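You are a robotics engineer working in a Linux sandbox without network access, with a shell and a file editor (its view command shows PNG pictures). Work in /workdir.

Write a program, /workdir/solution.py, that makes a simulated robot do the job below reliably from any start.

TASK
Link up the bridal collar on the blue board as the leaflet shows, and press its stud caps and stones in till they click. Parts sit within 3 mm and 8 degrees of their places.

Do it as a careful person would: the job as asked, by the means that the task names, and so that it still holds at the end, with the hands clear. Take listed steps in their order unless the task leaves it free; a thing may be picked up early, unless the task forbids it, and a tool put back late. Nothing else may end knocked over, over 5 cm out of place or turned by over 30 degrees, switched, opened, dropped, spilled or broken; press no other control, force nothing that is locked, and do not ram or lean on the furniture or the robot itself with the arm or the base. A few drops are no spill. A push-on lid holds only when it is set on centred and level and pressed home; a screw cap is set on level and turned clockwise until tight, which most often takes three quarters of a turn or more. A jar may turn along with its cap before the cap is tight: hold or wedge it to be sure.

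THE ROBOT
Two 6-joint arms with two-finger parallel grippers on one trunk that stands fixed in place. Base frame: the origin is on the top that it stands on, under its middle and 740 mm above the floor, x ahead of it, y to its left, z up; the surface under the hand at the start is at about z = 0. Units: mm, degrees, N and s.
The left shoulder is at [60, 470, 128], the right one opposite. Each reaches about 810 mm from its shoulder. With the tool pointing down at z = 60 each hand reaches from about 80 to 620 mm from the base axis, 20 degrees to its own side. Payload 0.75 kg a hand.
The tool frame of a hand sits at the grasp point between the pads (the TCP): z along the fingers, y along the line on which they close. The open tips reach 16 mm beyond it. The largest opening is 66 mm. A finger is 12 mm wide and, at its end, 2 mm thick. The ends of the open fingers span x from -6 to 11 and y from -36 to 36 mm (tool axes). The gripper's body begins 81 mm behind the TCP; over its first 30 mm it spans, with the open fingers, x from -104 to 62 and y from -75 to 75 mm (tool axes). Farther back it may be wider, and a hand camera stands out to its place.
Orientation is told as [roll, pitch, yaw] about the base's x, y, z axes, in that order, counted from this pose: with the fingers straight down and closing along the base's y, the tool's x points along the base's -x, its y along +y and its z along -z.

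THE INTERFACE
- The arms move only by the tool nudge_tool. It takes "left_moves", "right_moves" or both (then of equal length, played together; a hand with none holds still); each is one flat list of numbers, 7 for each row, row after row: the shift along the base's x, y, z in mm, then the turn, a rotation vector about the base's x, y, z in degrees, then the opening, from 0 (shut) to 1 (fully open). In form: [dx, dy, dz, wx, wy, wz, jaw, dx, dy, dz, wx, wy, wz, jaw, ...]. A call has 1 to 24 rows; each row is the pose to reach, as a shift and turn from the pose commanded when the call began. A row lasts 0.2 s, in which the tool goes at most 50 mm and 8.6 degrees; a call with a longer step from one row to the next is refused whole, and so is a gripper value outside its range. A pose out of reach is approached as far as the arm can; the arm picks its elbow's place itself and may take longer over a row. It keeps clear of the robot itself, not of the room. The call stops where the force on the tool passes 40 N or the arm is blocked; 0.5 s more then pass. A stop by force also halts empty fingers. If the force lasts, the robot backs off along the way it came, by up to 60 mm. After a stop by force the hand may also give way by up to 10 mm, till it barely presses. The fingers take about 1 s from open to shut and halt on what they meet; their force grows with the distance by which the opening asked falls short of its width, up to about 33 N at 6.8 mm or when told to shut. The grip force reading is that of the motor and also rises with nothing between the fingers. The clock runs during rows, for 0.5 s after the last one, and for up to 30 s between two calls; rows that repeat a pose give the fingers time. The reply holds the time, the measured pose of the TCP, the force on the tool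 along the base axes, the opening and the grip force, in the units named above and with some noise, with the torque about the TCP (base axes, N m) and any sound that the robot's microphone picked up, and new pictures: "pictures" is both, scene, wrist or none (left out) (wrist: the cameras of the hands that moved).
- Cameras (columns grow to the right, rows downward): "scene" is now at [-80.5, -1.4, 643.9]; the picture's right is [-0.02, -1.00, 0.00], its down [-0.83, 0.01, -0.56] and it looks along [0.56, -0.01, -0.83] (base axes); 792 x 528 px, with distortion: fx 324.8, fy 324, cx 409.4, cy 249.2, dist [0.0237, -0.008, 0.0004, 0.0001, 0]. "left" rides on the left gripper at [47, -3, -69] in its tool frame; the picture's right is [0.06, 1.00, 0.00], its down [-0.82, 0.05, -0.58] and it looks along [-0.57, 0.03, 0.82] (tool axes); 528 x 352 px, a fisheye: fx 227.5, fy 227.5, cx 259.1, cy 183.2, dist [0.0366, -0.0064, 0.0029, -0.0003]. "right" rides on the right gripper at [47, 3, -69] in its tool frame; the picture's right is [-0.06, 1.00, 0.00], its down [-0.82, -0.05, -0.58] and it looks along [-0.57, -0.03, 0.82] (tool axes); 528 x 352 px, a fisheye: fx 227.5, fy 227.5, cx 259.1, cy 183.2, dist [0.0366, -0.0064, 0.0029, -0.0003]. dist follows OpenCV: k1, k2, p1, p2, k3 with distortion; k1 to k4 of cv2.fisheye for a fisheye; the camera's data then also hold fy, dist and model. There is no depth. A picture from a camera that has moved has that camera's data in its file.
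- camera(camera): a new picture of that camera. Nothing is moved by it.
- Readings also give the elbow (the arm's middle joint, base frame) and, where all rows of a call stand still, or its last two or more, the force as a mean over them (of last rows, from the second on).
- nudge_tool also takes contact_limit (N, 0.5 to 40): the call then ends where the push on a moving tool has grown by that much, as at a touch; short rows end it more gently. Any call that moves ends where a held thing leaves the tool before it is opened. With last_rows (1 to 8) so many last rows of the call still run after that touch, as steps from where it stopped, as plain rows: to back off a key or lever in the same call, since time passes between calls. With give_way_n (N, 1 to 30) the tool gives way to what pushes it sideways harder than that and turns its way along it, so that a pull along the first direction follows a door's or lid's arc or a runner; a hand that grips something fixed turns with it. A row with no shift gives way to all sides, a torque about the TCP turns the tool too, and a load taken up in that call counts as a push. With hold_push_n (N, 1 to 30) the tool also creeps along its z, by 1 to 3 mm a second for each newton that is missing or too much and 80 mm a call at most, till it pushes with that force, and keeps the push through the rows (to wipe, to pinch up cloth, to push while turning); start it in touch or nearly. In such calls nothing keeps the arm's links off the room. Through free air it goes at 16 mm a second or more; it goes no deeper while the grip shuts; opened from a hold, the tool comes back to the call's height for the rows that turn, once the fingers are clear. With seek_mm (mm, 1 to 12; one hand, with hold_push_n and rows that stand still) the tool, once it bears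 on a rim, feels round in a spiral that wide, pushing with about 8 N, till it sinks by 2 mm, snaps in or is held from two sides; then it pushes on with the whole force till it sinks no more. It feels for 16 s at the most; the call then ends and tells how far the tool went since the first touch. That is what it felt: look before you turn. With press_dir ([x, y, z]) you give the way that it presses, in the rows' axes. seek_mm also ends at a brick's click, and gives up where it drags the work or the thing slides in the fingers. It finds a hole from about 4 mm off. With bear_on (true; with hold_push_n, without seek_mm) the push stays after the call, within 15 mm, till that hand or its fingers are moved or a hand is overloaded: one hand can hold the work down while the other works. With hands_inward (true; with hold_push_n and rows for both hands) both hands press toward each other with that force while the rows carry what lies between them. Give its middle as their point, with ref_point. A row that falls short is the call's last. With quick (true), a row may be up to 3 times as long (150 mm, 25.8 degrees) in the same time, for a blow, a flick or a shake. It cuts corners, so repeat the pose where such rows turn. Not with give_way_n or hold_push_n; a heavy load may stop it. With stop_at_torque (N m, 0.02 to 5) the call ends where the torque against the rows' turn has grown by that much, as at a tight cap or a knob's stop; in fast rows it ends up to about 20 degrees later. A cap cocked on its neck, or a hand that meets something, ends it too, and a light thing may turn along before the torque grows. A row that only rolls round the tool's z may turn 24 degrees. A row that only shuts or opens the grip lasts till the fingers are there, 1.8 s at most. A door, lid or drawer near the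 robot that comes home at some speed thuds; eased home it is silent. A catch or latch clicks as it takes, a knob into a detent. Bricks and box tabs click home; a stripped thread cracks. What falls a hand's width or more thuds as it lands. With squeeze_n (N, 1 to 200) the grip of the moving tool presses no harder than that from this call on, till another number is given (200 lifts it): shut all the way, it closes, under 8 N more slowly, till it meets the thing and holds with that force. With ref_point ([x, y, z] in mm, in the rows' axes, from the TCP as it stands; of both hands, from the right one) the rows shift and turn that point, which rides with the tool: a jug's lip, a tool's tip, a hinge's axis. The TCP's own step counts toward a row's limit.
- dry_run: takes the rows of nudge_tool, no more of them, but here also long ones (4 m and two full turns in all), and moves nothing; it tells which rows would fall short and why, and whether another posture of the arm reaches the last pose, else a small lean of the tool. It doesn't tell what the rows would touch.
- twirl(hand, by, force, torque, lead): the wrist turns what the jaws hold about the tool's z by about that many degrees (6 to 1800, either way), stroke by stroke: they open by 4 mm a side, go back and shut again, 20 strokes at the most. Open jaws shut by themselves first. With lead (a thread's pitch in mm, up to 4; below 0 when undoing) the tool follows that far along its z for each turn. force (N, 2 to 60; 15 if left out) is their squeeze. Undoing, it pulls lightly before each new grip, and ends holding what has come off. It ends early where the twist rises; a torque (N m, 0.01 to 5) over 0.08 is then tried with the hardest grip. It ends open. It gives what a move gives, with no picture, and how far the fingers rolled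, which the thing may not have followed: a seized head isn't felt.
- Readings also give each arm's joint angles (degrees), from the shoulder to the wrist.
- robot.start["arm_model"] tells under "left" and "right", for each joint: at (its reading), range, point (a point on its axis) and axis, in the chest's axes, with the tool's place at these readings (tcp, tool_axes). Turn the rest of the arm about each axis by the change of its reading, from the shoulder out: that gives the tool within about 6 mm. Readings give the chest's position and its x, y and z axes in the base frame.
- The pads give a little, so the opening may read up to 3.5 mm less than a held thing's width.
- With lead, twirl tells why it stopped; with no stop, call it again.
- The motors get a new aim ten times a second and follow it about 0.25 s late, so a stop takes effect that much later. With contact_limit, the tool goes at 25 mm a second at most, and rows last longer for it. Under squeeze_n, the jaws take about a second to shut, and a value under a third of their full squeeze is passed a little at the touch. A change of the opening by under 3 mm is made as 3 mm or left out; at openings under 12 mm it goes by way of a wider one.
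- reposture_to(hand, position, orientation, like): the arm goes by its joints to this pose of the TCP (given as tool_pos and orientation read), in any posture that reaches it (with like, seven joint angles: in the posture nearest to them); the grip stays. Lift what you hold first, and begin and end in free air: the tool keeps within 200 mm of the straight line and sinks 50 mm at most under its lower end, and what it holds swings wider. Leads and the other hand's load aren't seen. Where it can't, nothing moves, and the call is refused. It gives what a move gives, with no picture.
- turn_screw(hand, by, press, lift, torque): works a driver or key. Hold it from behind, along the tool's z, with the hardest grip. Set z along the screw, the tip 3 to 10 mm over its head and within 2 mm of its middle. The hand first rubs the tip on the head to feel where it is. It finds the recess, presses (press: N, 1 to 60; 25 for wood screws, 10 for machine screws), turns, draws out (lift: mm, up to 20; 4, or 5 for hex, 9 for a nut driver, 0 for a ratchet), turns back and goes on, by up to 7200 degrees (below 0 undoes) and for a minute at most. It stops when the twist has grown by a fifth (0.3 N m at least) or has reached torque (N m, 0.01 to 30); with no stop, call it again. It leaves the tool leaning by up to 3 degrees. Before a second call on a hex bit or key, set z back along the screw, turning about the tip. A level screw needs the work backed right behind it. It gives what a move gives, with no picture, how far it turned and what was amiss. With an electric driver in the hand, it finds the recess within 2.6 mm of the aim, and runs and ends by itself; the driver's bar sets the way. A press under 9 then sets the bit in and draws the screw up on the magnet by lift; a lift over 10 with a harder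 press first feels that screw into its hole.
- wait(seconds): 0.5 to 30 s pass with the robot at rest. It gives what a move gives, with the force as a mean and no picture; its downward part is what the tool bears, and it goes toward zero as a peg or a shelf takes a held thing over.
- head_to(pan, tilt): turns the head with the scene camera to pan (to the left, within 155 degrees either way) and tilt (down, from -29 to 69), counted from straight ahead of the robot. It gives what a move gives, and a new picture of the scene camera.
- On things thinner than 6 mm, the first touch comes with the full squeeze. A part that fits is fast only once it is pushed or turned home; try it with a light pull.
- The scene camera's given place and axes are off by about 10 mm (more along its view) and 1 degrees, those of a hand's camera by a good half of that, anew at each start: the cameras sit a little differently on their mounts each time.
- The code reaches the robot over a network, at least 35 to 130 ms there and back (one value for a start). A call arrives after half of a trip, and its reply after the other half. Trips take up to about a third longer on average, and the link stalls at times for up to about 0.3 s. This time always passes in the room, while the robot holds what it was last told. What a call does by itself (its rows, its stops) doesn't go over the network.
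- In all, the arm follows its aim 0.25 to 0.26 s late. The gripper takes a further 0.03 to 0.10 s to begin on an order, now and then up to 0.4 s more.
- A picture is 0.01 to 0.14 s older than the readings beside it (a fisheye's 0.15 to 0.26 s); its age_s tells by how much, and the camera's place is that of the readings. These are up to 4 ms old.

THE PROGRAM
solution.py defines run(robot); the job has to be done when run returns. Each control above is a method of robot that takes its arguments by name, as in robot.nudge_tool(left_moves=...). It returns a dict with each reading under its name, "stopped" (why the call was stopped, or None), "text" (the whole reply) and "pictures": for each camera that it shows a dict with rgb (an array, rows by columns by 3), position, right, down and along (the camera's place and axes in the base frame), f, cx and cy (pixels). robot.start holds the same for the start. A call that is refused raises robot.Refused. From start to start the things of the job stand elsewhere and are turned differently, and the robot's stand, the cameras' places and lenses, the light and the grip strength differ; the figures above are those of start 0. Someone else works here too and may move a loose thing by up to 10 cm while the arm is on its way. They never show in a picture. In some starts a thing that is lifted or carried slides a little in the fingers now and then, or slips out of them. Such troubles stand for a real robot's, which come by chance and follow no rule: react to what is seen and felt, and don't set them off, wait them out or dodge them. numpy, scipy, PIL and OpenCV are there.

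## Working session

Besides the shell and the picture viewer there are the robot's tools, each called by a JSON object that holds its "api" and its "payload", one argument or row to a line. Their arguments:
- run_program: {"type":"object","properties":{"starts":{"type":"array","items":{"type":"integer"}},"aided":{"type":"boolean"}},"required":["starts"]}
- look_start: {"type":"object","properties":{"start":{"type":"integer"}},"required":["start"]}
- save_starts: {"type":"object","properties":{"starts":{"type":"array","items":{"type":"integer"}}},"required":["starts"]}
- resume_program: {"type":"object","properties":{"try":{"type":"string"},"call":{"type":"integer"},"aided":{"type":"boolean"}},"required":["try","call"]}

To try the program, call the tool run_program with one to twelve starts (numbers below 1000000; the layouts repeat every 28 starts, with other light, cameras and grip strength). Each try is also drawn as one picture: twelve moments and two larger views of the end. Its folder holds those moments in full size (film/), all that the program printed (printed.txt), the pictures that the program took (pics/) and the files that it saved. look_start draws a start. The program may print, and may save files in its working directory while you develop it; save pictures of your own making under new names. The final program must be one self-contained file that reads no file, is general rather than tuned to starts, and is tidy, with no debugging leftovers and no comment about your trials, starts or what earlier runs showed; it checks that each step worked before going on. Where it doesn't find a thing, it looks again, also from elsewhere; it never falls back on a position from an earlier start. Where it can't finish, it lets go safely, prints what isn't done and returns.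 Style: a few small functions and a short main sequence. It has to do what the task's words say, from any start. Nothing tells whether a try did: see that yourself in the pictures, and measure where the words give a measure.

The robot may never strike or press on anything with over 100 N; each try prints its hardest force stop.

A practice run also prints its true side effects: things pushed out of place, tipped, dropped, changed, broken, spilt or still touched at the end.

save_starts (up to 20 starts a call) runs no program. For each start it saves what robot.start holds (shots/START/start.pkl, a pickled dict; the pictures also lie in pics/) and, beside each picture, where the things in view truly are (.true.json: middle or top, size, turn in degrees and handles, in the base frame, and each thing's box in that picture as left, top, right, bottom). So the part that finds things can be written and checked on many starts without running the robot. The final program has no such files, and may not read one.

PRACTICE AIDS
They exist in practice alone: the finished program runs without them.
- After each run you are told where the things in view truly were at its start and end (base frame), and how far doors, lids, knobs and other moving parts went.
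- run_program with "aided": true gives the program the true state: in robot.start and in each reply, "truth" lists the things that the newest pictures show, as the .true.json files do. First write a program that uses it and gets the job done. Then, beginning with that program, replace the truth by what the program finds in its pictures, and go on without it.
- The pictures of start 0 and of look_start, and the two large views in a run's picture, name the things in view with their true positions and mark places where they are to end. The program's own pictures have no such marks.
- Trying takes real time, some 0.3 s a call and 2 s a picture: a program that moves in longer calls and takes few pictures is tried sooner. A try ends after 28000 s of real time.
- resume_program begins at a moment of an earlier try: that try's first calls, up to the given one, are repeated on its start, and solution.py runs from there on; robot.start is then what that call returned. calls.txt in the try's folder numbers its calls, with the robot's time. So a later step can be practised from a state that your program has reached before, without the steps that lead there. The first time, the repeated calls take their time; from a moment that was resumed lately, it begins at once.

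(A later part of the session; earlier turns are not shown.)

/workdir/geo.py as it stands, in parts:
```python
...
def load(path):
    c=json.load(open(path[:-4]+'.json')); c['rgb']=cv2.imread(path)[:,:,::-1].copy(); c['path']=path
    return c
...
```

```bash
cd /workdir && cat src/f_fetch.py src/g_job.py src/z_dev.py
```

```text
# ---------------------------------------------------------------- choosing a grasp

UNFIT = 50.0


def cheapest(options):
    return min(options, key=lambda option: option[0])


def strain(arm, hand, opening, obstacles):
    """How awkward a hand pose is; UNFIT or more where it is out of reach or touches something."""
    stretch, roll = arm.stretch(raised(hand, 15)), abs(arm.joints(hand)[5])
    out = (hand[:3, 3] - carry(arm.base, arm.shoulder))[:2]
    off_base = np.linalg.norm(out) - 100 - 35 * np.exp(-3.3 * hand[:2, 2] @ unit(out)) - 37 * min(roll / 45, 1)
    room = min(clearance(hand, opening, obstacles), off_base)
    beyond = max(stretch - FULL_STRETCH, roll - 165, -room, 0)
    return (0.15 * max(stretch - 560, 0) + 0.006 * roll + 0.1 * np.clip(10 - room, 0, 10) ** 2 + 0.2 * tilt_of(hand)
            + (UNFIT + beyond) * (beyond > 0))


def near(points, T):
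    return np.r_[points[np.linalg.norm(points - T[:3, 3], axis=1) < 280], [(0, 0, -999)]]


def best_place(arm, part, held, places, obstacles):
    """The least strain with which the held part is put at one of some places, and that place."""
    obstacles = obstacles[np.linalg.norm((obstacles - carry(places[0], part.grip))[:, :2], axis=1) > part.width / 2 + 3]
    return cheapest((strain(arm, T @ inv(held), part.width + 6, obstacles), T) for T in places)


def best_grasp(bench, arm, part, T, clutter, places, leans):
    """The strain and the pose in the hand of the best grasp on a part at T that also suits one of some places."""
    grip, obstacles = carry(T, part.grip), bench.obstacles()
    around, there = near(np.concatenate([obstacles, carry(T, part.spikes), clutter]), T), near(obstacles, bench.board)
    hands = [flat(*grip + (0, 0, lean / 15), arm.bearing(grip) + yaw) @ pose(turn=(0, side * lean, 0))
             for lean in leans for side in {1, -1 if lean else 1} for yaw in range(0, 360, 15)]
    costs = [strain(arm, hand, part.width + 11, around) for hand in hands]
    best = np.inf, None
    for index in np.argsort(costs):
        if costs[index] < min(best[0], UNFIT) or best[1] is None:
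            held = inv(hands[index]) @ T
            best = cheapest([best, (costs[index] + best_place(arm, part, held, places, there)[0], held)])
    return best


def plan(bench, arms, part, T, places, clutter=np.zeros((0, 3))):
    """The best way to take a part from T: its strain, the part's pose in the hand, the arm and where it can go then.

    That is one of its places, or else a spot on the felt from which the arm nearest to those can take it upright.
    """
    def reach(arm, S):
        return arm.stretch(S @ flat(*part.grip))
    ways = [(*best_grasp(bench, arm, part, T, clutter, places, (0, 10, 20)), arm, places)
            for arm in arms if reach(arm, places[0]) < FULL_STRETCH - 14]
    if all(way[0] > 9 for way in ways):
        taker = min(bench.arms, key=lambda arm: reach(arm, places[0]))
        spots = list(bench.free_spots(part))
        for arm in arms:
            good = sorted(spots, key=lambda S: max(reach(arm, S), reach(taker, S) + 20))[:48]
            cost, held = best_grasp(bench, arm, part, T, clutter, good, (0, 10, 20, 28, 35))
            ways.append((cost + 7, held, arm, good))
    cost, held, arm, goals = cheapest(ways)
    note("plan", part.name, arm.side, cost, "lean", tilt_of(held), "direct" if goals is places else "relay")
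    return cheapest(ways)


# ---------------------------------------------------------------- finding a part

def measure(view, part, T):
    """The pose of a part that lies near T, or None."""
    spread, least = ((3, 3, 2, 2, 2, 3), 0.7) if isinstance(part, Plate) else ((3, 3, 0, 0, 0, 0), 0.55)
    T, share = fit([view], part, T, spread)
    note("measure", part.name, gap(T, np.eye(4)), share)
    return T if share > least else None


def clutter_round(view, T):
    """Points on whatever a view shows standing near T."""
    points, colours = view.from_above(T[:3, 3] + (0, 0, 6), 45)
    odd = np.nan_to_num(colours - np.nanmedian(colours, (0, 1)))
    standing = ndimage.binary_opening((np.ptp(odd, axis=-1) > 0.22) | (odd.min(-1) > 0.35), np.ones((4, 4)))
    return points[::2, ::2][standing[::2, ::2]] + (0, 0, 6)


def guesses(bench, part):
    """Spots where a part may lie: where it left the fingers, then what the head sees, then what the hands see."""
    if bench.last_spot is not None:
        yield on_level(bench.last_spot, FELT_HEIGHT * bench.on_felt(bench.last_spot))
    tried = []
    for _ in range(3):
        seen = bench.loose(bench.scene(), part, (290, 0), (340, 680))
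        fresh = [T for T in seen if all(apart(T, S) > 20 for S in tried)][:1]
        tried += fresh
        yield from fresh
    for out, bearing in ((260, 75), (260, 25), (260, -25), (260, -75), (450, -75), (450, -55)):
        for arm in bench.arms:
            T = flat(*arm.shoulder[:2], 170, bearing * np.sign(arm.shoulder[1])) @ pose((out, 0, 0), (0, 25, 0))
            if clearance(T, FULL_OPENING, bench.obstacles()) > 20:
                yield from bench.loose(look_from(bench, arm, T), part, T[:2, 3], 180)[:1]


def look_from(bench, arm, T):
    bench.make_way(arm)
    arm.opening = FULL_OPENING
    arm.travel(T, 8)
    return arm.look()


def find(bench, part, places):
    """Look at the likely spots from close by; the arm that saw the part, the part's pose and the clutter round it."""
    for spot in guesses(bench, part):
        _, held, arm, _ = plan(bench, bench.arms, part, spot, places)
        view = look_from(bench, arm, backed(spot @ inv(held), 60))
        for guess in bench.loose(view, part, spot[:2, 3], 100)[:2]:
            T = measure(view, part, guess)
            if T is not None:
                return arm, T, clutter_round(view.without([(part, T), *bench.laid.values()], 5), T)
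    raise Trouble(f"the {part.name} was not found")


# ---------------------------------------------------------------- handling a part

def check_hold(arm, view, slack=1.2):
    """Measure the held part in the fingers; tell if the view shows it well. A stone or cap must not have slid."""
    part = arm.part
    if not arm.holds():
        raise Trouble(f"the {part.name} is not in the fingers")
    spread = (2, 1, 2, 2, 5, 4) if isinstance(part, Plate) else (1, 0.3, 0.2, 0, 0, 0)
    T, share = best_fit(fit([view], part, arm.hand() @ arm.held, spread, (wide, wide // 2, 3, 2, 2)) for wide in (6, 14))
    held = inv(arm.hand()) @ T
    note("in hand", part.name, gap(held, arm.held), share, arm.width)
    if share < 0.65:
        return False
    if isinstance(part, Round) and apart(held, arm.held) > slack:
        raise Trouble(f"the {part.name} has slid in the fingers")
    arm.held = held
    return True


def pick(arm, part, T, held):
    """Take the part at T, so that it has the pose held in the hand, and lift it."""
    arm.opening = part.width + 11
    arm.travel(backed(T @ inv(held), 20), 2)
    T = measure(arm.look(), part, T)
    if T is None:
        raise Trouble(f"the {part.name} is no longer there")
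    arm.go(T @ inv(held), 1.7, step=10)
    arm.set_opening(0)
    arm.part, arm.source, arm.held = part, T, inv(arm.hand()) @ T
    note("at grasp", gap(arm.held, held))
    arm.held[1, 3] -= carry(arm.held, part.grip)[1]
    check_hold(arm, arm.look(), slack=4)
    arm.go(raised(arm.hand(), 25), 10, step=10)


def let_go(arm):
    arm.set_opening(arm.width + 8)
    arm.go(raised(arm.hand(), 30), 10, step=10)


def lower(arm, T):
    arm.follow(arm.route([T @ inv(arm.held)], 2.5), free=False)


def land(arm, place, rim, tries=8):
    """Lower the held part to its place; where it meets the rim above that, try where the hole is then likeliest."""
    spots = np.mgrid[-3:3.1:0.25, -3:3.1:0.25].reshape(2, -1).T
    catch = np.exp(-((spots[:, None] - spots) ** 2).sum(-1))
    belief = np.exp(-(spots ** 2).sum(1) / 2)
    for _ in range(tries):
        shift = spots[(catch @ belief).argmax()]
        above = pose((*shift, rim + 5)) @ place @ inv(arm.held)
        arm.go(above, 2.5, [raised(above, max(gap(arm.hand(), above)[2], 0))], step=10)
        for depth in (4, 6):
            lower(arm, pose((*shift, max(rim - depth, 0) - 0.5)) @ place)
            miss = gap(arm.hand() @ arm.held, place)
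            note("land", shift, miss, arm.force)
            if miss[2] < min(rim - 2, 3.5):
                return
        belief *= 1 - 0.9 * np.exp(-np.linalg.norm(spots - miss[:2], axis=1) ** 4)
    raise Trouble(f"the {arm.part.name} does not go down into its place")


def set_down(bench, arm, T):
    """Carry the held part to a free spot and leave it there."""
    arm.travel(raised(T, 24) @ inv(arm.held), 3)
    if isinstance(arm.part, Plate):
        check_hold(arm, arm.look().without(bench.laid.values()))
    arm.go(raised(T, 8) @ inv(arm.held), 3, step=10)
    lower(arm, raised(T, -1))
    let_go(arm)
    arm.part, bench.last_spot = None, T


def fetch(bench, part, places):
    """Find a part and bring it into a hand that reaches one of its places; that arm and that place."""
    for _ in range(4):
        arm, T, clutter = find(bench, part, places)
        cost, held, arm, goals = plan(bench, [arm], part, T, places, clutter)
        bench.last_spot = T
        if cost < UNFIT:
            pick(arm, part, T, held)
            place = best_place(arm, part, arm.held, goals, bench.obstacles())[1]
            if goals is places:
                return arm, place
            set_down(bench, arm, place)
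    raise Trouble(f"no hand can bring the {part.name} to its place")

# ---------------------------------------------------------------- the job

def place_of(bench, name, board):
    """Where a plate is to go: on its mark, or for a link over the studs as they stand."""
    plate, mark = PLACES[name]
    if plate is not LINK:
        return board @ mark
    studs = np.array([(T @ seat)[:3, 3] for other, T in bench.laid.values() for _, seat in other.studs])
    eyes = carry(board @ mark, [(-LUG, 0, 0), (LUG, 0, 0)])
    a, b = (studs[np.linalg.norm(studs - eye, axis=1).argmin()] for eye in eyes)
    note("studs apart", np.linalg.norm(a - b))
    return flat(*(a + b)[:2] / 2, FELT_HEIGHT, np.degrees(np.arctan2(*(b - a)[1::-1])))


def check_laid(bench, arm, name):
    plate, mark = PLACES[name]
    arm.set_opening(FULL_OPENING)
    view = arm.look()
    T = measure(view.without(bench.laid.values()), plate, bench.board @ mark)
    if T is None:
        raise Trouble(f"the {name} is not seen in its place")
    miss = gap(T, bench.board_in(view.without([(plate, T)])) @ mark)
    note("laid", name, miss)
    if np.linalg.norm(miss[:2]) > 2.4 or miss[2] > 2.5 or tilt_of(T) > 3 or abs(miss[5]) > 5:
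        raise Trouble(f"the {name} does not lie flat on its mark")
    bench.laid[name] = plate, on_level(T, FELT_HEIGHT)


def lay(bench, name):
    """Lay a plate between its pins, or a link over its two studs."""
    plate = PLACES[name][0]
    arm, place = fetch(bench, plate, [place_of(bench, name, bench.board)])
    arm.travel(raised(place, 28) @ inv(arm.held), 2)
    view = arm.look()
    if not check_hold(arm, view.without(bench.laid.values())):
        raise Trouble(f"the {name} is not seen well in the fingers")
    view = view.without([(plate, arm.hand() @ arm.held)])
    bench.refresh(view)
    land(arm, place_of(bench, name, bench.board_in(view)), 7.5 if plate is LINK else 4.7)
    let_go(arm)
    check_laid(bench, arm, name)


def press_home(bench, arm, part, place, clicks):
    """Press on a stone or cap with the shut fingers, harder and harder, till it has clicked."""
    tops = [raised(on_level(place, place[2, 3]), part.height) @ flat(0, 0, 0, yaw) for yaw in range(0, 360, 15)]
    obstacles = bench.obstacles()
    top = min(tops, key=lambda T: strain(arm, T, 0, obstacles) + 0.05 * abs(gap(T, arm.hand())[5]))
    arm.opening = 0
    arm.travel(raised(top, 6), 1.8)
    for force in (4, 11, 16, 21, 26, 31):
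        arm.bear(top, force)
        height = gap(arm.hand(), top)[2]
        note("bear", force, gap(arm.hand(), top), arm.force, arm.clicks - clicks)
        if abs(height) > 4 or (arm.clicks > clicks and force > 10):
            break
    arm.go(raised(top, 30), 10, step=10)
    if arm.clicks <= clicks:
        raise Trouble(f"the {part.name} has not clicked in")


def press_in(bench, name, part, seat):
    """Set a stone or cap on its seat in a laid plate and press it home."""
    arm, place = fetch(bench, part, [bench.laid[name][1] @ seat @ flat(0, 0, 0, yaw) for yaw in range(0, 360, 15)])
    aside = 30 * unit((carry(bench.board, (0, 70, 0)) - place[:3, 3])[:2])
    hovers = [pose((*shift, 22)) @ place @ inv(arm.held) for shift in (aside, (0, 0))]
    for hover in hovers if clearance(hovers[0], 0, bench.leaflets) > 5 else hovers[1:]:
        arm.travel(hover, 2)
        view = arm.look()
        seen = check_hold(arm, view)
        bench.refresh(view.without([(part, arm.hand() @ arm.held)]))
        if seen:
            break
    place, clicks = flat(*(bench.laid[name][1] @ seat)[:3, 3], yaw_of(place)), arm.clicks
    land(arm, place, STUD_TOP - CAP_SEAT if part is CAP else BEZEL_TOP - BEZEL_FLOOR)
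    let_go(arm)
    press_home(bench, arm, part, place, clicks)
    bench.seated.append((part, place))


def tidy_up(bench):
    """Put back what a hand still holds, note where the part in work is, and take the hands clear."""
    for arm in bench.arms:
        if arm.holds():
            arm.go(raised(arm.hand(), 15), 10, step=10)
            set_down(bench, arm, arm.source)
        elif arm.part:
            arm.part, bench.last_spot = None, arm.hand() @ arm.held
        if arm.hand()[2, 3] < SAFE_HEIGHT:
            let_go(arm)
    bench.make_way()
    for arm in bench.arms:
        arm.anchor()


def persist(bench, step, *arguments, tries=6):
    """Do a step, after any trouble anew; tell if it is done."""
    for attempt in range(tries):
        try:
            if attempt:
                tidy_up(bench)
            step(bench, *arguments)
            return True
        except (Trouble, bench.robot.Refused) as why:
            note("TROUBLE", why)
    return False


def list_steps(bench):
    steps = [("find the board", survey)]
    steps += [(f"tie the {arm.side} hand to the board", tie_to_board, arm) for arm in bench.arms]
    steps += [(f"lay the {name}", lay, name) for name in PLACES]
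    for seats in ("studs", "bezels"):
        steps += [(f"press in a {part.name} on the {name}", press_in, name, part, seat)
                  for name, (plate, _) in PLACES.items() for part, seat in getattr(plate, seats)]
    return steps


def run(robot):
    bench = Bench(robot)
    persist(bench, tidy_up)
    steps = list_steps(bench)
    while steps and persist(bench, *steps[0][1:]):
        del steps[0]
        bench.last_spot = bench.arms[0].part = bench.arms[1].part = None
    persist(bench, tidy_up)
    print("Not done: " + "; ".join(step[0] for step in steps) if steps else "The collar is done.")


# ---- development logging
import pickle as _pickle, time as _time, traceback as _tb, sys as _sys
LOG, FITS = [], []


NOTES = open('notes.txt', 'w')


def note(*a):
    if isinstance(a[0], str) and a[0].isupper():
        print('[%d]' % (len(LOG) - 1), *a)
    print('[%d]' % (len(LOG) - 1), *[round(float(x), 2) if isinstance(x, (float, np.floating)) else x for x in a], file=NOTES, flush=True)


class _Rec:
    def __init__(self, robot):
        self._r = robot
        self.start = robot.start
        self.Refused = robot.Refused
        self._keep('start', {}, robot.start)

    def _keep(self, name, kw, r):
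        d = dict(r)
        d['pictures'] = {c: {k: v for k, v in p.items() if k != 'rgb'} for c, p in (r.get('pictures') or {}).items()}
        for p in (r.get('pictures') or {}).values():
            p['call'] = len(LOG)
        LOG.append((name, kw, d))
        extra = [l for l in r['text'].split('\n') if l and not l.startswith(('t:', 'left_', 'right_', 'left joints', 'right joints', 'chest', 'head', 'pictures'))]
        if extra and name not in ('camera', 'start'):
            note(' ' if extra == ['heard: snap'] else 'REPLY', 't=%s' % r.get('t'), extra)

    def __getattr__(self, name):
        def call(**kw):
            r = getattr(self._r, name)(**kw)
            self._keep(name, kw, r)
            return r
        return call


_fit, _run = fit, run


def fit(views, shape, start, spread, *a, **k):
    T, share = _fit(views, shape, start, spread, *a, **k)
    FITS.append(dict(calls=[v.lens.get('call') for v in views], poses=[v.T for v in views], shape=getattr(shape, 'name', shape.shade), start=start, T=T,
                     share=share, spread=spread, by=_sys._getframe(1).f_code.co_name, grey=[(v.lens['rgb'].mean((0, 1)) / v.rgb.mean((0, 1))) for v in views],
                     hidden=[cv2.imencode('.png', v.hidden)[1] for v in views]))
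    return T, share


def run(robot):
    np.set_printoptions(precision=2, suppress=True, linewidth=200)
    try:
        _run(_Rec(robot))
    finally:
        _pickle.dump(LOG, open('log.pkl', 'wb'))
        _pickle.dump(FITS, open('fits.pkl', 'wb'))
        print('cpu', round(_time.process_time(), 1))
```

```bash
cd /workdir && ls runs/ && ls runs/022* && cat summ.py dev.py pic.py jj.py t_plan.py t_scene.py
```

```text
002_start1
004_start1
005_start1
006_start1
007_start1
008_start2
009_start2
010_start2
011_start2
012_start2
013_start1
014_start1
015_start23
016_start23
017_start1
018_start1
019_start1
019_start2
020_start3
021_start3
021_start4
022_start1
022_start13
022_start21
022_start23
022_start26
022_start27
022_start5
022_start6
runs/022_start1:
calls.txt
film
film.png
fits.pkl
log.pkl
notes.txt
pics
printed.txt
solution.py

runs/022_start13:
calls.txt
film
film.png
fits.pkl
log.pkl
notes.txt
pics
printed.txt
solution.py

runs/022_start21:
calls.txt
film
film.png
fits.pkl
log.pkl
notes.txt
pics
printed.txt
solution.py

runs/022_start23:
calls.txt
film
film.png
fits.pkl
log.pkl
notes.txt
pics
printed.txt
solution.py

runs/022_start26:
calls.txt
film
film.png
fits.pkl
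log.pkl
notes.txt
pics
printed.txt
solution.py

runs/022_start27:
calls.txt
film
film.png
fits.pkl
log.pkl
notes.txt
pics
printed.txt
solution.py

runs/022_start5:
calls.txt
film
film.png
fits.pkl
log.pkl
notes.txt
pics
printed.txt
solution.py

runs/022_start6:
calls.txt
film
film.png
fits.pkl
log.pkl
notes.txt
pics
printed.txt
solution.py
# summary of tries: python summ.py 022
import sys,glob,re,numpy as np
for d in sorted(glob.glob(f'runs/{sys.argv[1]}_*'),key=lambda d:int(d.split('start')[1])):
    L=open(d+'/notes.txt').read().split('\n')
    def vec(l,k=0): return np.array(re.findall(r'\[([-\d. e+]+)\]',l[l.index(']')+1:])[k].split(),float)
    gz=[vec(l)[2] for l in L if ' at grasp' in l]
    lands=[];n=0
    for l in L:
        if ' land ' in l: n+=1
        elif n: lands.append(n); n=0
    laid=[vec(l) for l in L if ' laid ' in l]
    hs=[float(l.split(']')[-1].split()[0]) for l in L if ' in hand' in l]
    sl=[l[:110] for l in L if ' in hand' in l and float(l.split(']')[-1].split()[0])>.65 and (np.abs(vec(l)[:3]).max()>1.5 or np.abs(vec(l)[3:]).max()>3)]
    print(d[5:],'grasp z %.1f..%.1f'%(min(gz),max(gz)),'lands',lands,'laid max %.1f mm %.1f deg'%(max(np.hypot(*v[:2]) for v in laid),max(abs(v[5]) for v in laid)),'low holds',sum(h<.65 for h in hs))
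    for l in sl: print('     ',l)
import geo, json, time, sys, glob, pickle
for f in 'a_head b_parts c_sight d_arm'.split(): exec(open(f'src/{f}.py').read())
from mont import mont
from plot import plot
np.set_printoptions(precision=2,suppress=True,linewidth=200)
SH={p.name:p for p in (PENDANT,LEFT_END,RIGHT_END,LINK,CAP,WHITE,RED,BLUE,GREEN)}; SH.update(line=MARKS,blue=FELT_EDGE,dark=finger_edges(66))
def show(v,items,centre=None,half=60,scale=4,gain=110):
    im=np.clip(v.rgb*gain,0,255).astype(np.uint8); im[...,2][v.hidden>0]//=2
    im=cv2.resize(im,None,fx=scale,fy=scale,interpolation=cv2.INTER_CUBIC)
    for k,(shape,T) in enumerate(items):
        P=shape if isinstance(shape,np.ndarray) else shape.outline(carry(inv(T),v.T[:3,3]))[0]
        for u in v.pixels(carry(T,P)): cv2.circle(im,tuple(((u+.5)*scale-.5).round().astype(int)),1,[(255,0,255),(0,255,255),(255,255,255)][k%3],-1)
    if centre is not None:
        im=cv2.getRectSubPix(im,(2*half*scale,)*2,tuple(float(round(a)) for a in (v.pixels(centre)+.5)*scale))
    return im[:,:,::-1].copy()
class Run:
    def __init__(s,n):
        s.dir=glob.glob(f'runs/{n}*')[0]; s.log=pickle.load(open(s.dir+'/log.pkl','rb')); s.fits=pickle.load(open(s.dir+'/fits.pkl','rb'))
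        fs=[f for f in sorted(glob.glob(s.dir+'/pics/*.png'),key=lambda f:int(f.split('/')[-1].split('_')[0])) if not f.split('/')[-1].startswith('000_')]
        cs=[i for i,l in enumerate(s.log) if i for c in l[2]['pictures']]; s.file=dict(zip(cs,fs))
    def view(s,f,k=0):
        v=View(geo.load(s.file[f['calls'][k]]),f['poses'][k],f['grey'][k]); v.hidden=cv2.imdecode(f['hidden'][k],0); return v
    def tile(s,f,half=None,size=300):
        sh=SH[f['shape']]; half=half or (30 if isinstance(sh,Round) else 100); v=s.view(f,-1)
        im=show(v,[(sh,f['T'])],carry(f['T'],(0,0,6) if isinstance(sh,Round) else (0,-15,0)),half,max(1,round(size/2/half))); im=cv2.resize(im,(size,size),interpolation=cv2.INTER_AREA)
        cv2.putText(im,'%d %s %.2f'%(f['calls'][-1],f['by'],f['share']),(3,13),0,.45,(0,255,255)); return im
    def joints(s,side):
        class R: start=dict(s.log[0][2],pictures={side:s.log[0][2]['pictures'][side]})
        A=Arm(R,side); C=A.forward(A.q)@pose(TOOL_POINT); out=[]
        for i,(name,kw,r) in enumerate(s.log):
            if side+'_moves' in kw:
                for m in np.array(kw[side+'_moves']).reshape(-1,7):
                    T=C.copy(); T[:3,:3]=pose(turn=m[3:6])[:3,:3]@C[:3,:3]; T[:3,3]+=m[:3]
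                C=T; A.read(r); out.append((i,A.inverse(C@pose(-TOOL_POINT)),A.q.copy(),r))
                if r['stopped']: C=A.forward(A.q)@pose(TOOL_POINT)
        return A,out
# python pic.py out cols scale run:call[:crop x,y,half] ...
exec(open('dev.py').read())
ims=[];RS={}
for a in sys.argv[4:]:
    p=a.split(':'); R=RS.get(p[0]) or RS.setdefault(p[0],Run(p[0])); im=cv2.imread(R.file[int(p[1])])
    if len(p)>2:
        x,y,h=map(int,p[2].split(',')); im=cv2.resize(im[max(y-h,0):y+h,max(x-h*3//2,0):x+h*3//2],(528,352),interpolation=cv2.INTER_CUBIC)
    elif im.shape[1]>528: im=cv2.resize(im,(528,352),interpolation=cv2.INTER_AREA)
    cv2.putText(im,a,(3,13),0,.45,(0,255,255)); ims.append(im)
mont(ims,int(sys.argv[2]),sys.argv[1],float(sys.argv[3]))
# joint trace: python jj.py run side a b
exec(open('dev.py').read())
R=Run(sys.argv[1]); s=sys.argv[2]; a,b=int(sys.argv[3]),int(sys.argv[4])
N=open(R.dir+'/notes.txt').read().split('\n')
for i in range(a,b+1):
    n,kw,r=R.log[i]
    if s+'_moves' in kw or n=='reposture_to': print(i,n[:5],len(kw.get(s+'_moves',[]))//7,r[s+'_tool_pos'],r[s+'_orientation'],r[s+'_joint angles'],r[s+'_grip_width'])
    for l in N:
        if l.startswith('[%d]'%i) and 'refresh' not in l: print('      ',l[:200])
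# kinematic dry run of the whole job on saved starts
exec(open('dev.py').read())
def note(*a): pass
for f in 'e_bench f_fetch g_job'.split(): exec(open(f'src/{f}.py').read())
N={'long pendant plate':PENDANT,'left end plate':LEFT_END,'right end plate':RIGHT_END,'link plate':LINK,'stud cap':CAP,'red cabochon':RED,'white cabochon':WHITE,'green cabochon':GREEN,'blue cabochon':BLUE}
OFF={PENDANT:(0.5,32.5),LINK:(-.5,13),RIGHT_END:(-16,8),LEFT_END:(16,8)}
def fake(i):
    class R: start=pickle.load(open(f'shots/{i}/start.pkl','rb')); Refused=KeyError
    b=Bench(R); c=geo.load(f'shots/{i}/pics/000_scene.png'); T=geo.campose(c)
    v=View(c,T); v=View(c,T,grey_of(v,-330)); B,sh=spot_board(v); b.board=flat(*B[:2,3],FELT_HEIGHT,yaw_of(B)); v.T=b.board@inv(B)@v.T; b.leaflets=spot_leaflets(v,b.board)
    tr=json.load(open(f'shots/{i}/pics/000_scene.true.json'))['things']
    th=[(N[t['name']],flat(*t['centre'][:2],0,t['yaw'])@flat(*OFF.get(N[t['name']],(0,0)))) for t in tr if t['name'] in N]
    if i==27 and len(th)<16: th.append((BLUE,flat(97,-599,0)))
    return b,th
ST={}
def follow(s,path,free=True):
    b=ST['b']; tall=np.r_[b.leaflets,ring((0,0,0),35,range(0,330,15))]
    for q in path:
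        H=s.hand(q); c=clearance(H,s.opening,near(tall,H)); r=np.linalg.norm((H[:3,3]-s.shoulder)[:2])
        if c<ST['min'][0]: ST['min']=(round(c),ST['step'],s.side,H[:3,3].round())
        ST['q']=np.maximum(ST['q'],abs(q)); ST['n']+=1
    s.q=s.aim=path[-1]
Arm.follow=follow; Arm.bear=lambda s,T,f:(follow(s,[s.joints(T)]),setattr(s,'clicks',s.clicks+1))
def so(s,o): s.opening=min(o,66); s.width=s.opening
Arm.set_opening=so; Arm.look=lambda s,masked=True:ST['v']; Arm.holds=lambda s:s.part is not None and s.opening==0
class V:
    def without(s,*a): return s
ST['v']=V(); measure=lambda v,p,T:T; check_hold=lambda *a,**k:True; Bench.refresh=lambda *a:0; Bench.board_in=lambda s,v:s.board
def find(bench,part,places):
    T=bench.last_spot
    if T is None:
        bench.make_way(); k=[j for j,(p,_) in enumerate(ST['th']) if p is part][0]; T=ST['th'].pop(k)[1]
    cl=np.concatenate([np.zeros((0,3))]+[np.insert(carry(S,np.insert(p.rim,2,0,1))[:,:2],2,12,1) for p,S in ST['th'] if apart(S,T)<120])
    c,held,arm,g=plan(bench,bench.arms,part,T,places); look_from(bench,arm,backed(T@inv(held),60))
    c,held,arm,g=plan(bench,[arm],part,T,places,cl)
    ST['relay']+=g is not places
    if c>16 or tilt_of(held)>21: print('    ',part.name,T[:3,3].round(),arm.side,round(c,1),'lean',round(tilt_of(held)),'direct' if g is places else 'relay')
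    return arm,T,cl
if __name__=='__main__':
  for i in range(int(sys.argv[1]),int(sys.argv[2])):
    b,th=fake(i); ST.update(b=b,th=th,min=(999,),q=np.zeros(6),n=0,relay=0); t=time.time()
    for st in list_steps(b)[3:]:
        ST['step']=st[0]
        try: st[1](b,*st[2:])
        except (Trouble,IndexError) as e: print('    FAIL',st[0],e)
        b.last_spot=b.arms[0].part=b.arms[1].part=None
    print(i,'board',b.board[:2,3].round(),'relays',ST['relay'],'min',ST['min'],'qmax',ST['q'].round(),'cpu',round(time.time()-t),flush=True)
import geo, json, time, sys
for f in 'a_head b_parts c_sight'.split(): exec(open(f'src/{f}.py').read())
from mont import mont
np.set_printoptions(precision=2,suppress=True,linewidth=200)
N={'long pendant plate':PENDANT,'left end plate':LEFT_END,'right end plate':RIGHT_END,'link plate':LINK,'stud cap':CAP,'red cabochon':RED,'white cabochon':WHITE,'green cabochon':GREEN,'blue cabochon':BLUE}
OFF={PENDANT:(0.5,32.5),LINK:(-.5,13),RIGHT_END:(-16,8),LEFT_END:(16,8)}
ims=[]
for i in range(int(sys.argv[1]),int(sys.argv[2])):
    c=geo.load(f'shots/{i}/pics/000_scene.png'); T=geo.campose(c)
    v=View(c,T,1); grey=np.nanmedian(v.from_above((300,-330,0),(150,120),4)[1],(0,1)); v=View(c,T,grey)
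    B,sh=spot_board(v); tr=json.load(open(f'shots/{i}/pics/000_scene.true.json'))['things']
    out=[]; Bl=flat(*B[:2,3],FELT_HEIGHT,yaw_of(B)); v.T=Bl@inv(B)@v.T; e=gap(B,Bl); B=Bl; L=spot_leaflets(v,B); F=L[L[:,2]==0]; errs=[]
    for n,p in N.items():
        true=[flat(*t['centre'][:2],0,t['yaw'])@flat(*OFF.get(p,(0,0))) for t in tr if t['name']==n]
        C=(spot_plate if isinstance(p,Plate) else spot_round)(v,p,(290,0,0),(340,680))
        C=[(s,S) for s,S in C if not ((abs(F[:,1]-S[1,3])<5)&(F[:,0]<S[0,3])).any()]
        errs+=[min(np.linalg.norm(gap(S,t)[:2]) for s,S in C) for t in true]
        hit=[any(np.linalg.norm(gap(S,t)[:2])<48 and (isinstance(p,Round) or abs(gap(S,t)[5])<20) for t in true) for s,S in C]
        ok=all(hit[:len(true)])
        out.append(n[:2]+('' if ok else '!!')+' %.2f/%.2f'%(min([s for (s,S),h in zip(C,hit) if h]+[9]),max([s for (s,S),h in zip(C,hit) if not h]+[0])))
    print(i,B[:2,3].round(),round(yaw_of(B),1),round(sh,2),e[2:5].round(1),int(np.median(errs)),int(max(errs)),' '.join(out))
    L=spot_leaflets(v,B); im=c['rgb'].copy()
    for u in v.pixels(L[L[:,2]%90==0]): cv2.circle(im,tuple(u.round().astype(int)),1,(255,0,0),-1)
    ims.append(im[:,:,::-1])
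mont(ims[:12],3,'v/a.png',0.65)
```

```bash
cd /workdir && python - <<'E'
import pickle
s=pickle.load(open('shots/0/start.pkl','rb'))
import pprint
pprint.pprint(s['arm_model']['left'])
E
grep -h "REPLY" runs/022*/notes.txt | cut -c1-260 | head -40
```

```text
{'at': [52.08, 17.93, 0.0, 68.36, 0.04, 94.53, 51.97],
 'axis': [[0.0, 0.0, -1.0],
          [0.7889, 0.6145, 0.0],
          [0.0, 0.0, 0.0],
          [0.7889, 0.6145, 0.0],
          [-0.6132, 0.7873, -0.0648],
          [0.7889, 0.6145, -0.0007],
          [0.0093, -0.0108, 0.9999]],
 'point': [[60.0, 470.0, -48.0],
           [60.0, 470.0, 0.0],
           [60.0, 470.0, 0.0],
           [151.6, 352.4, 267.1],
           [274.2, 195.0, 280.1],
           [335.5, 116.3, 286.6],
           [334.6, 117.4, 181.8]],
 'range': [[-175.0, 175.0],
           [-104.0, 70.0],
           [0.0, 0.0],
           [2.0, 178.0],
           [-175.0, 175.0],
           [-105.0, 126.0],
           [-175.0, 175.0]],
 'slides': [False, False, False, False, False, False, False],
 'tcp': [333.7, 118.4, 86.8],
 'tool_axes': [[-1.0, 0.0012, 0.0085],
               [0.0013, 0.9999, 0.0108],
               [-0.0085, 0.0108, -0.9999]]}
[116] REPLY t=188.8 ['stopped in row 15 (left hand): the held thing left the tool; the commanded pose is now the measured one']
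[388] REPLY t=577.8 ["right hand out of reach, approached as far as the arm can: row 2 (row 2: the arm would meet the robot's body; short by 5.0 mm and 0.0 degrees)"]
[272] REPLY t=424.7 ['stopped in row 1 (right hand): the held thing left the tool; the commanded pose is now the measured one']
[409] REPLY t=721.7 ['left hand out of reach, approached as far as the arm can: row 1 (row 1: joint 5 at its end (1 is at the shoulder); short by 11.0 mm and 0.0 degrees)']
[413] REPLY t=728.3 ["left hand out of reach, approached as far as the arm can: row 1 (row 1: the arm would meet the robot's body; short by 28.0 mm and 7.0 degrees)"]
[414] REPLY t=729.7 ["left hand out of reach, approached as far as the arm can: row 4 (row 4: the arm would meet the robot's body; short by 19.0 mm and 7.0 degrees)"]
[415] REPLY t=730.5 ["left hand out of reach, approached as far as the arm can: row 1 (row 1: the arm would meet the robot's body; short by 21.0 mm and 7.0 degrees)"]
[419] REPLY t=741.9 ["left hand out of reach, approached as far as the arm can: row 1 (row 1: the arm would meet the robot's body; short by 12.0 mm and 4.0 degrees)"]
[420] REPLY t=742.7 ["left hand out of reach, approached as far as the arm can: row 1 (row 1: the arm would meet the robot's body; short by 15.0 mm and 3.0 degrees)"]
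[421] REPLY t=744.7 ['left hand out of reach, approached as far as the arm can: row 7 (row 7: joint 4 at its end (1 is at the shoulder); short by 21.0 mm and 4.0 degrees)']
[422] REPLY t=745.5 ['left hand out of reach, approached as far as the arm can: row 1 (row 1: joint 4 at its end (1 is at the shoulder); short by 31.0 mm and 8.0 degrees)']
[423] REPLY t=746.3 ['left hand out of reach, approached as far as the arm can: row 1 (row 1: joint 4 at its end (1 is at the shoulder); short by 4.0 mm and 7.0 degrees)']
[424] REPLY t=747.1 ['left hand out of reach, approached as far as the arm can: row 1 (row 1: joint 4 at its end (1 is at the shoulder); short by 3.0 mm and 6.0 degrees)']
[425] REPLY t=749.1 ['the left forearm leant on something, up to 38 N', 'hardest press of base, trunk or arm so far: 37 N', 'stops so far: 1, the hardest at 40 N', 'stopped in row 7 (left hand): the force on the tool passed its limit at 40 N (the readings are 
[101] REPLY t=186.1 ['left hand out of reach, approached as far as the arm can: row 19 (row 19: joint 5 at its end (1 is at the shoulder); short by 5.0 mm and 1.0 degrees)']
[105] REPLY t=189.9 ['left hand out of reach, approached as far as the arm can: row 3 (row 3: joint 5 at its end (1 is at the shoulder); short by 16.0 mm and 0.0 degrees)']
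[109] REPLY t=195.9 ["left hand out of reach, approached as far as the arm can: row 6 (row 6: the arm would meet the robot's body; short by 7.0 mm and 3.0 degrees)"]
[110] REPLY t=196.7 ["left hand out of reach, approached as far as the arm can: row 1 (row 1: the arm would meet the robot's body; short by 18.0 mm and 7.0 degrees)"]
[111] REPLY t=197.7 ["left hand out of reach, approached as far as the arm can: row 2 (row 2: the arm would meet the robot's body; short by 18.0 mm and 8.0 degrees)"]
[112] REPLY t=198.4 ["left hand out of reach, approached as far as the arm can: row 1 (row 1: the arm would meet the robot's body; short by 17.0 mm and 7.0 degrees)"]
[137] REPLY t=227.7 ["left hand out of reach, approached as far as the arm can: row 1 (row 1: the arm would meet the robot's body; short by 17.0 mm and 7.0 degrees)"]
[138] REPLY t=228.5 ["left hand out of reach, approached as far as the arm can: row 1 (row 1: the arm would meet the robot's body; short by 30.0 mm and 7.0 degrees)"]
[139] REPLY t=229.2 ["left hand out of reach, approached as far as the arm can: row 1 (row 1: the arm would meet the robot's body; short by 16.0 mm and 5.0 degrees)"]
[140] REPLY t=230.0 ["left hand out of reach, approached as far as the arm can: row 1 (row 1: the arm would meet the robot's body; short by 7.0 mm and 6.0 degrees)"]
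[141] REPLY t=230.8 ["left hand out of reach, approached as far as the arm can: row 1 (row 1: the arm would meet the robot's body; short by 2.0 mm and 6.0 degrees)"]
[143] REPLY t=233.7 ["left hand out of reach, approached as far as the arm can: row 3 (row 3: the arm would meet the robot's body; short by 17.0 mm and 5.0 degrees)"]
[144] REPLY t=234.9 ["left hand out of reach, approached as far as the arm can: row 3 (row 3: the arm would meet the robot's body; short by 34.0 mm and 8.0 degrees)", 'stops so far: 1, the hardest at 200 N', 'stopped in row 3 (left hand): the force on the tool
[145] REPLY t=235.9 ['stops so far: 1, the hardest at 200 N']
[146] REPLY t=237.4 ['stops so far: 1, the hardest at 200 N']
[446] REPLY t=733.7 ['left hand out of reach, approached as far as the arm can: row 19 (row 19: joint 5 at its end (1 is at the shoulder); short by 5.0 mm and 0.0 degrees)']
[451] REPLY t=738.1 ['left hand out of reach, approached as far as the arm can: row 2 (row 2: joint 5 at its end (1 is at the shoulder); short by 18.0 mm and 1.0 degrees)']
[456] REPLY t=745.6 ["left hand out of reach, approached as far as the arm can: row 2 (row 2: the arm would meet the robot's body; short by 17.0 mm and 7.0 degrees)"]
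[457] REPLY t=746.8 ["left hand out of reach, approached as far as the arm can: row 3 (row 3: the arm would meet the robot's body; short by 8.0 mm and 4.0 degrees)"]
[458] REPLY t=747.6 ["left hand out of reach, approached as far as the arm can: row 1 (row 1: the arm would meet the robot's body; short by 15.0 mm and 7.0 degrees)"]
[459] REPLY t=752.0 ['right hand out of reach, approached as far as the arm can: row 19 (row 19: joint 5 at its end (1 is at the shoulder); short by 12.0 mm and 3.0 degrees)']
[460] REPLY t=753.0 ['right hand out of reach, approached as far as the arm can: row 2 (row 2: joint 5 at its end (1 is at the shoulder); short by 12.0 mm and 1.0 degrees)']
[467] REPLY t=759.5 ['right hand out of reach, approached as far as the arm can: row 3 (row 3: joint 5 at its end (1 is at the shoulder); short by 18.0 mm and 3.0 degrees)']
[472] REPLY t=767.6 ["right hand out of reach, approached as far as the arm can: row 1 (row 1: the arm would meet the robot's body; short by 21.0 mm and 7.0 degrees)"]
[473] REPLY t=768.4 ["right hand out of reach, approached as far as the arm can: row 1 (row 1: the arm would meet the robot's body; short by 24.0 mm and 7.0 degrees)"]
[474] REPLY t=769.2 ["left hand out of reach, approached as far as the arm can: row 1 (row 1: the arm would meet the robot's body; short by 11.0 mm and 5.0 degrees)"]
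```

```bash
cd /workdir && python jj.py 022_start27 left 96 146 | cut -c1-230
```

```text
       [96] loose right end plate []
97 nudge 21 [296.3, 484.4, 226.2] [2.3, 1.5, 2.4] [-1.6, -22.1, 0.0, 112.6, -2.3, 91.1, 0.7] 66.1
       [99] loose right end plate []
101 nudge 24 [229.7, 51.2, 179.4] [3.8, 26.6, -70.9] [69.8, 41.7, 0.0, 39.6, -5.3, 125.1, -4.0] 66.1
       [101] REPLY t=186.1 ['left hand out of reach, approached as far as the arm can: row 19 (row 19: joint 5 at its end (1 is at the shoulder); short by 5.0 mm and 1.0 degrees)']
102 nudge 3 [186.8, 43.4, 168.1] [3.9, 28.6, -71.7] [74.6, 41.2, 0.0, 43.4, -3.0, 124.2, 0.8] 66.1
103 nudge 2 [183.6, 40.6, 178.0] [3.6, 27.1, -71.4] [74.8, 40.7, 0.0, 42.0, -2.5, 124.6, 1.6] 66.1
       [104] loose right end plate [(np.float64(0.82), 274.0, 15.0, 0.0), (np.float64(0.56), 284.0, 143.0, 0.0)]
       [104] plan right end plate right 0.45 lean 0.0 direct
105 nudge 24 [231.0, 49.3, 168.0] [3.5, 27.9, -70.3] [69.6, 43.5, 0.0, 38.9, -4.7, 125.4, -3.5] 66.1
       [105] REPLY t=189.9 ['left hand out of reach, approached as far as the arm can: row 3 (row 3: joint 5 at its end (1 is at the shoulder); short by 16.0 mm and 0.0 degrees)']
106 nudge 1 [231.5, 49.2, 168.3] [3.5, 27.9, -70.4] [69.5, 43.6, 0.0, 38.7, -4.8, 125.5, -3.5] 66.1
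107 nudge 6 [135.4, 116.5, 116.6] [20.9, 20.6, -34.6] [78.8, 23.0, 0.0, 84.4, -1.5, 101.6, 40.4] 66.1
108 nudge 5 [23.5, 159.2, 80.4] [39.1, 24.9, -4.1] [87.5, 25.6, 0.0, 94.9, 15.0, 102.5, 71.8] 66.1
109 nudge 7 [-80.1, 148.1, 81.6] [58.7, 57.0, 20.9] [89.7, 36.0, 0.0, 95.2, 48.0, 107.5, 64.6] 66.1
       [109] REPLY t=195.9 ["left hand out of reach, approached as far as the arm can: row 6 (row 6: the arm would meet the robot's body; short by 7.0 mm and 3.0 degrees)"]
110 nudge 9 [-80.5, 148.0, 81.5] [58.7, 57.2, 20.9] [89.7, 36.0, 0.0, 95.2, 48.2, 107.5, 64.4] 66.1
       [110] REPLY t=196.7 ["left hand out of reach, approached as far as the arm can: row 1 (row 1: the arm would meet the robot's body; short by 18.0 mm and 7.0 degrees)"]
111 nudge 7 [-79.2, 135.0, 84.2] [56.4, 60.9, 23.2] [88.1, 36.1, 0.0, 95.2, 51.6, 106.0, 62.5] 66.1
       [111] REPLY t=197.7 ["left hand out of reach, approached as far as the arm can: row 2 (row 2: the arm would meet the robot's body; short by 18.0 mm and 8.0 degrees)"]
112 nudge 7 [-79.2, 134.9, 84.2] [56.4, 60.9, 23.2] [88.1, 36.1, 0.0, 95.2, 51.6, 106.0, 62.5] 66.1
       [112] REPLY t=198.4 ["left hand out of reach, approached as far as the arm can: row 1 (row 1: the arm would meet the robot's body; short by 17.0 mm and 7.0 degrees)"]
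       [115] loose right end plate [(np.float64(0.98), 274.0, 16.0, 0.0)]
       [115] measure right end plate [274.14  15.54  -0.42  -0.48   0.22 -69.85] 0.98
       [115] plan right end plate right 0.54 lean 0.49 direct
       [123] measure right end plate [274.55  15.35  -0.02  -0.83   0.5  -69.86] 0.96
       [125] at grasp [-0.51  0.54 -0.37  0.09  0.26  0.16]
       [126] in hand right end plate [-0.04 -0.22 -0.04 -0.15 -0.18 -0.98] 0.93 17.8
       [130] in hand right end plate [-0.21  0.05  0.21  0.05 -0.57 -0.05] 0.82 17.8
       [130] board in [ 0.05  0.56  0.25  0.04 -0.    0.03] 1.0
       [132] land [0. 0.] [-0.16 -0.36  0.74 -0.07  0.33  0.36] [-0.1  0.5  3.4]
       [136] measure right end plate [ 333.95 -275.06   16.74   -0.72    0.56  -25.62] 0.98
       [136] board in [-0.04  0.72  0.21  0.04  0.01 -0.02] 0.99
       [136] laid right end [ 0.21 -0.31  0.74 -0.57  0.71  0.54]
137 nudge 24 [-80.5, 134.2, 84.5] [57.0, 61.2, 23.5] [88.3, 36.3, 0.0, 94.9, 51.9, 106.3, 62.5] 66.1
       [137] REPLY t=227.7 ["left hand out of reach, approached as far as the arm can: row 1 (row 1: the arm would meet the robot's body; short by 17.0 mm and 7.0 degrees)"]
138 nudge 24 [-80.6, 133.7, 84.9] [56.9, 61.1, 23.5] [88.3, 36.3, 0.0, 94.7, 51.9, 106.3, 62.7] 66.1
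       [138] REPLY t=228.5 ["left hand out of reach, approached as far as the arm can: row 1 (row 1: the arm would meet the robot's body; short by 30.0 mm and 7.0 degrees)"]
139 nudge 5 [-80.6, 133.6, 84.9] [57.0, 61.0, 23.6] [88.3, 36.3, 0.0, 94.7, 51.9, 106.3, 62.8] 66.1
       [139] REPLY t=229.2 ["left hand out of reach, approached as far as the arm can: row 1 (row 1: the arm would meet the robot's body; short by 16.0 mm and 5.0 degrees)"]
140 nudge 7 [-80.1, 133.4, 84.9] [56.9, 61.0, 23.6] [88.2, 36.3, 0.0, 94.7, 51.9, 106.3, 62.8] 66.1
       [140] REPLY t=230.0 ["left hand out of reach, approached as far as the arm can: row 1 (row 1: the arm would meet the robot's body; short by 7.0 mm and 6.0 degrees)"]
141 nudge 7 [-80.1, 133.2, 84.9] [56.9, 61.0, 23.6] [88.2, 36.3, 0.0, 94.7, 51.9, 106.3, 62.8] 66.1
       [141] REPLY t=230.8 ["left hand out of reach, approached as far as the arm can: row 1 (row 1: the arm would meet the robot's body; short by 2.0 mm and 6.0 degrees)"]
142 nudge 6 [-84.2, 206.6, 102.7] [48.7, 59.1, 53.4] [80.5, 7.2, 0.0, 138.5, 71.3, 78.7, 58.8] 66.1
143 nudge 16 [-96.5, 258.9, 100.1] [47.7, 63.3, 70.4] [81.2, -6.8, 0.0, 162.1, 92.2, 69.6, 46.3] 66.1
       [143] REPLY t=233.7 ["left hand out of reach, approached as far as the arm can: row 3 (row 3: the arm would meet the robot's body; short by 17.0 mm and 5.0 degrees)"]
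144 nudge 15 [-127.6, 245.7, 83.5] [36.8, 72.6, 69.2] [99.7, 1.9, 0.0, 167.3, 128.2, 69.3, 19.4] 66.1
       [144] REPLY t=234.9 ["left hand out of reach, approached as far as the arm can: row 3 (row 3: the arm would meet the robot's body; short by 34.0 mm and 8.0 degrees)", 'stops so far: 1, the hardest at 
       [144] TROUBLE the left arm was stopped: stopped in row 3 (left hand): the force on the tool passed its limit at 200 N (the readings are from after the stop); the commanded pose is now the measured one
       [145] REPLY t=235.9 ['stops so far: 1, the hardest at 200 N']
       [146] REPLY t=237.4 ['stops so far: 1, the hardest at 200 N']
       [146] TROUBLE row 1 steps farther than a row can; nothing moved
       [146] TROUBLE row 1 steps farther than a row can; nothing moved
       [146] TROUBLE row 1 steps farther than a row can; nothing moved
       [146] TROUBLE row 1 steps farther than a row can; nothing moved
       [146] TROUBLE row 1 steps farther than a row can; nothing moved
       [146] TROUBLE row 1 steps farther than a row can; nothing moved
       [146] TROUBLE row 1 steps farther than a row can; nothing moved
       [146] TROUBLE row 1 steps farther than a row can; nothing moved
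       [146] TROUBLE row 1 steps farther than a row can; nothing moved
       [146] TROUBLE row 1 steps farther than a row can; nothing moved
       [146] TROUBLE row 1 steps farther than a row can; nothing moved
```

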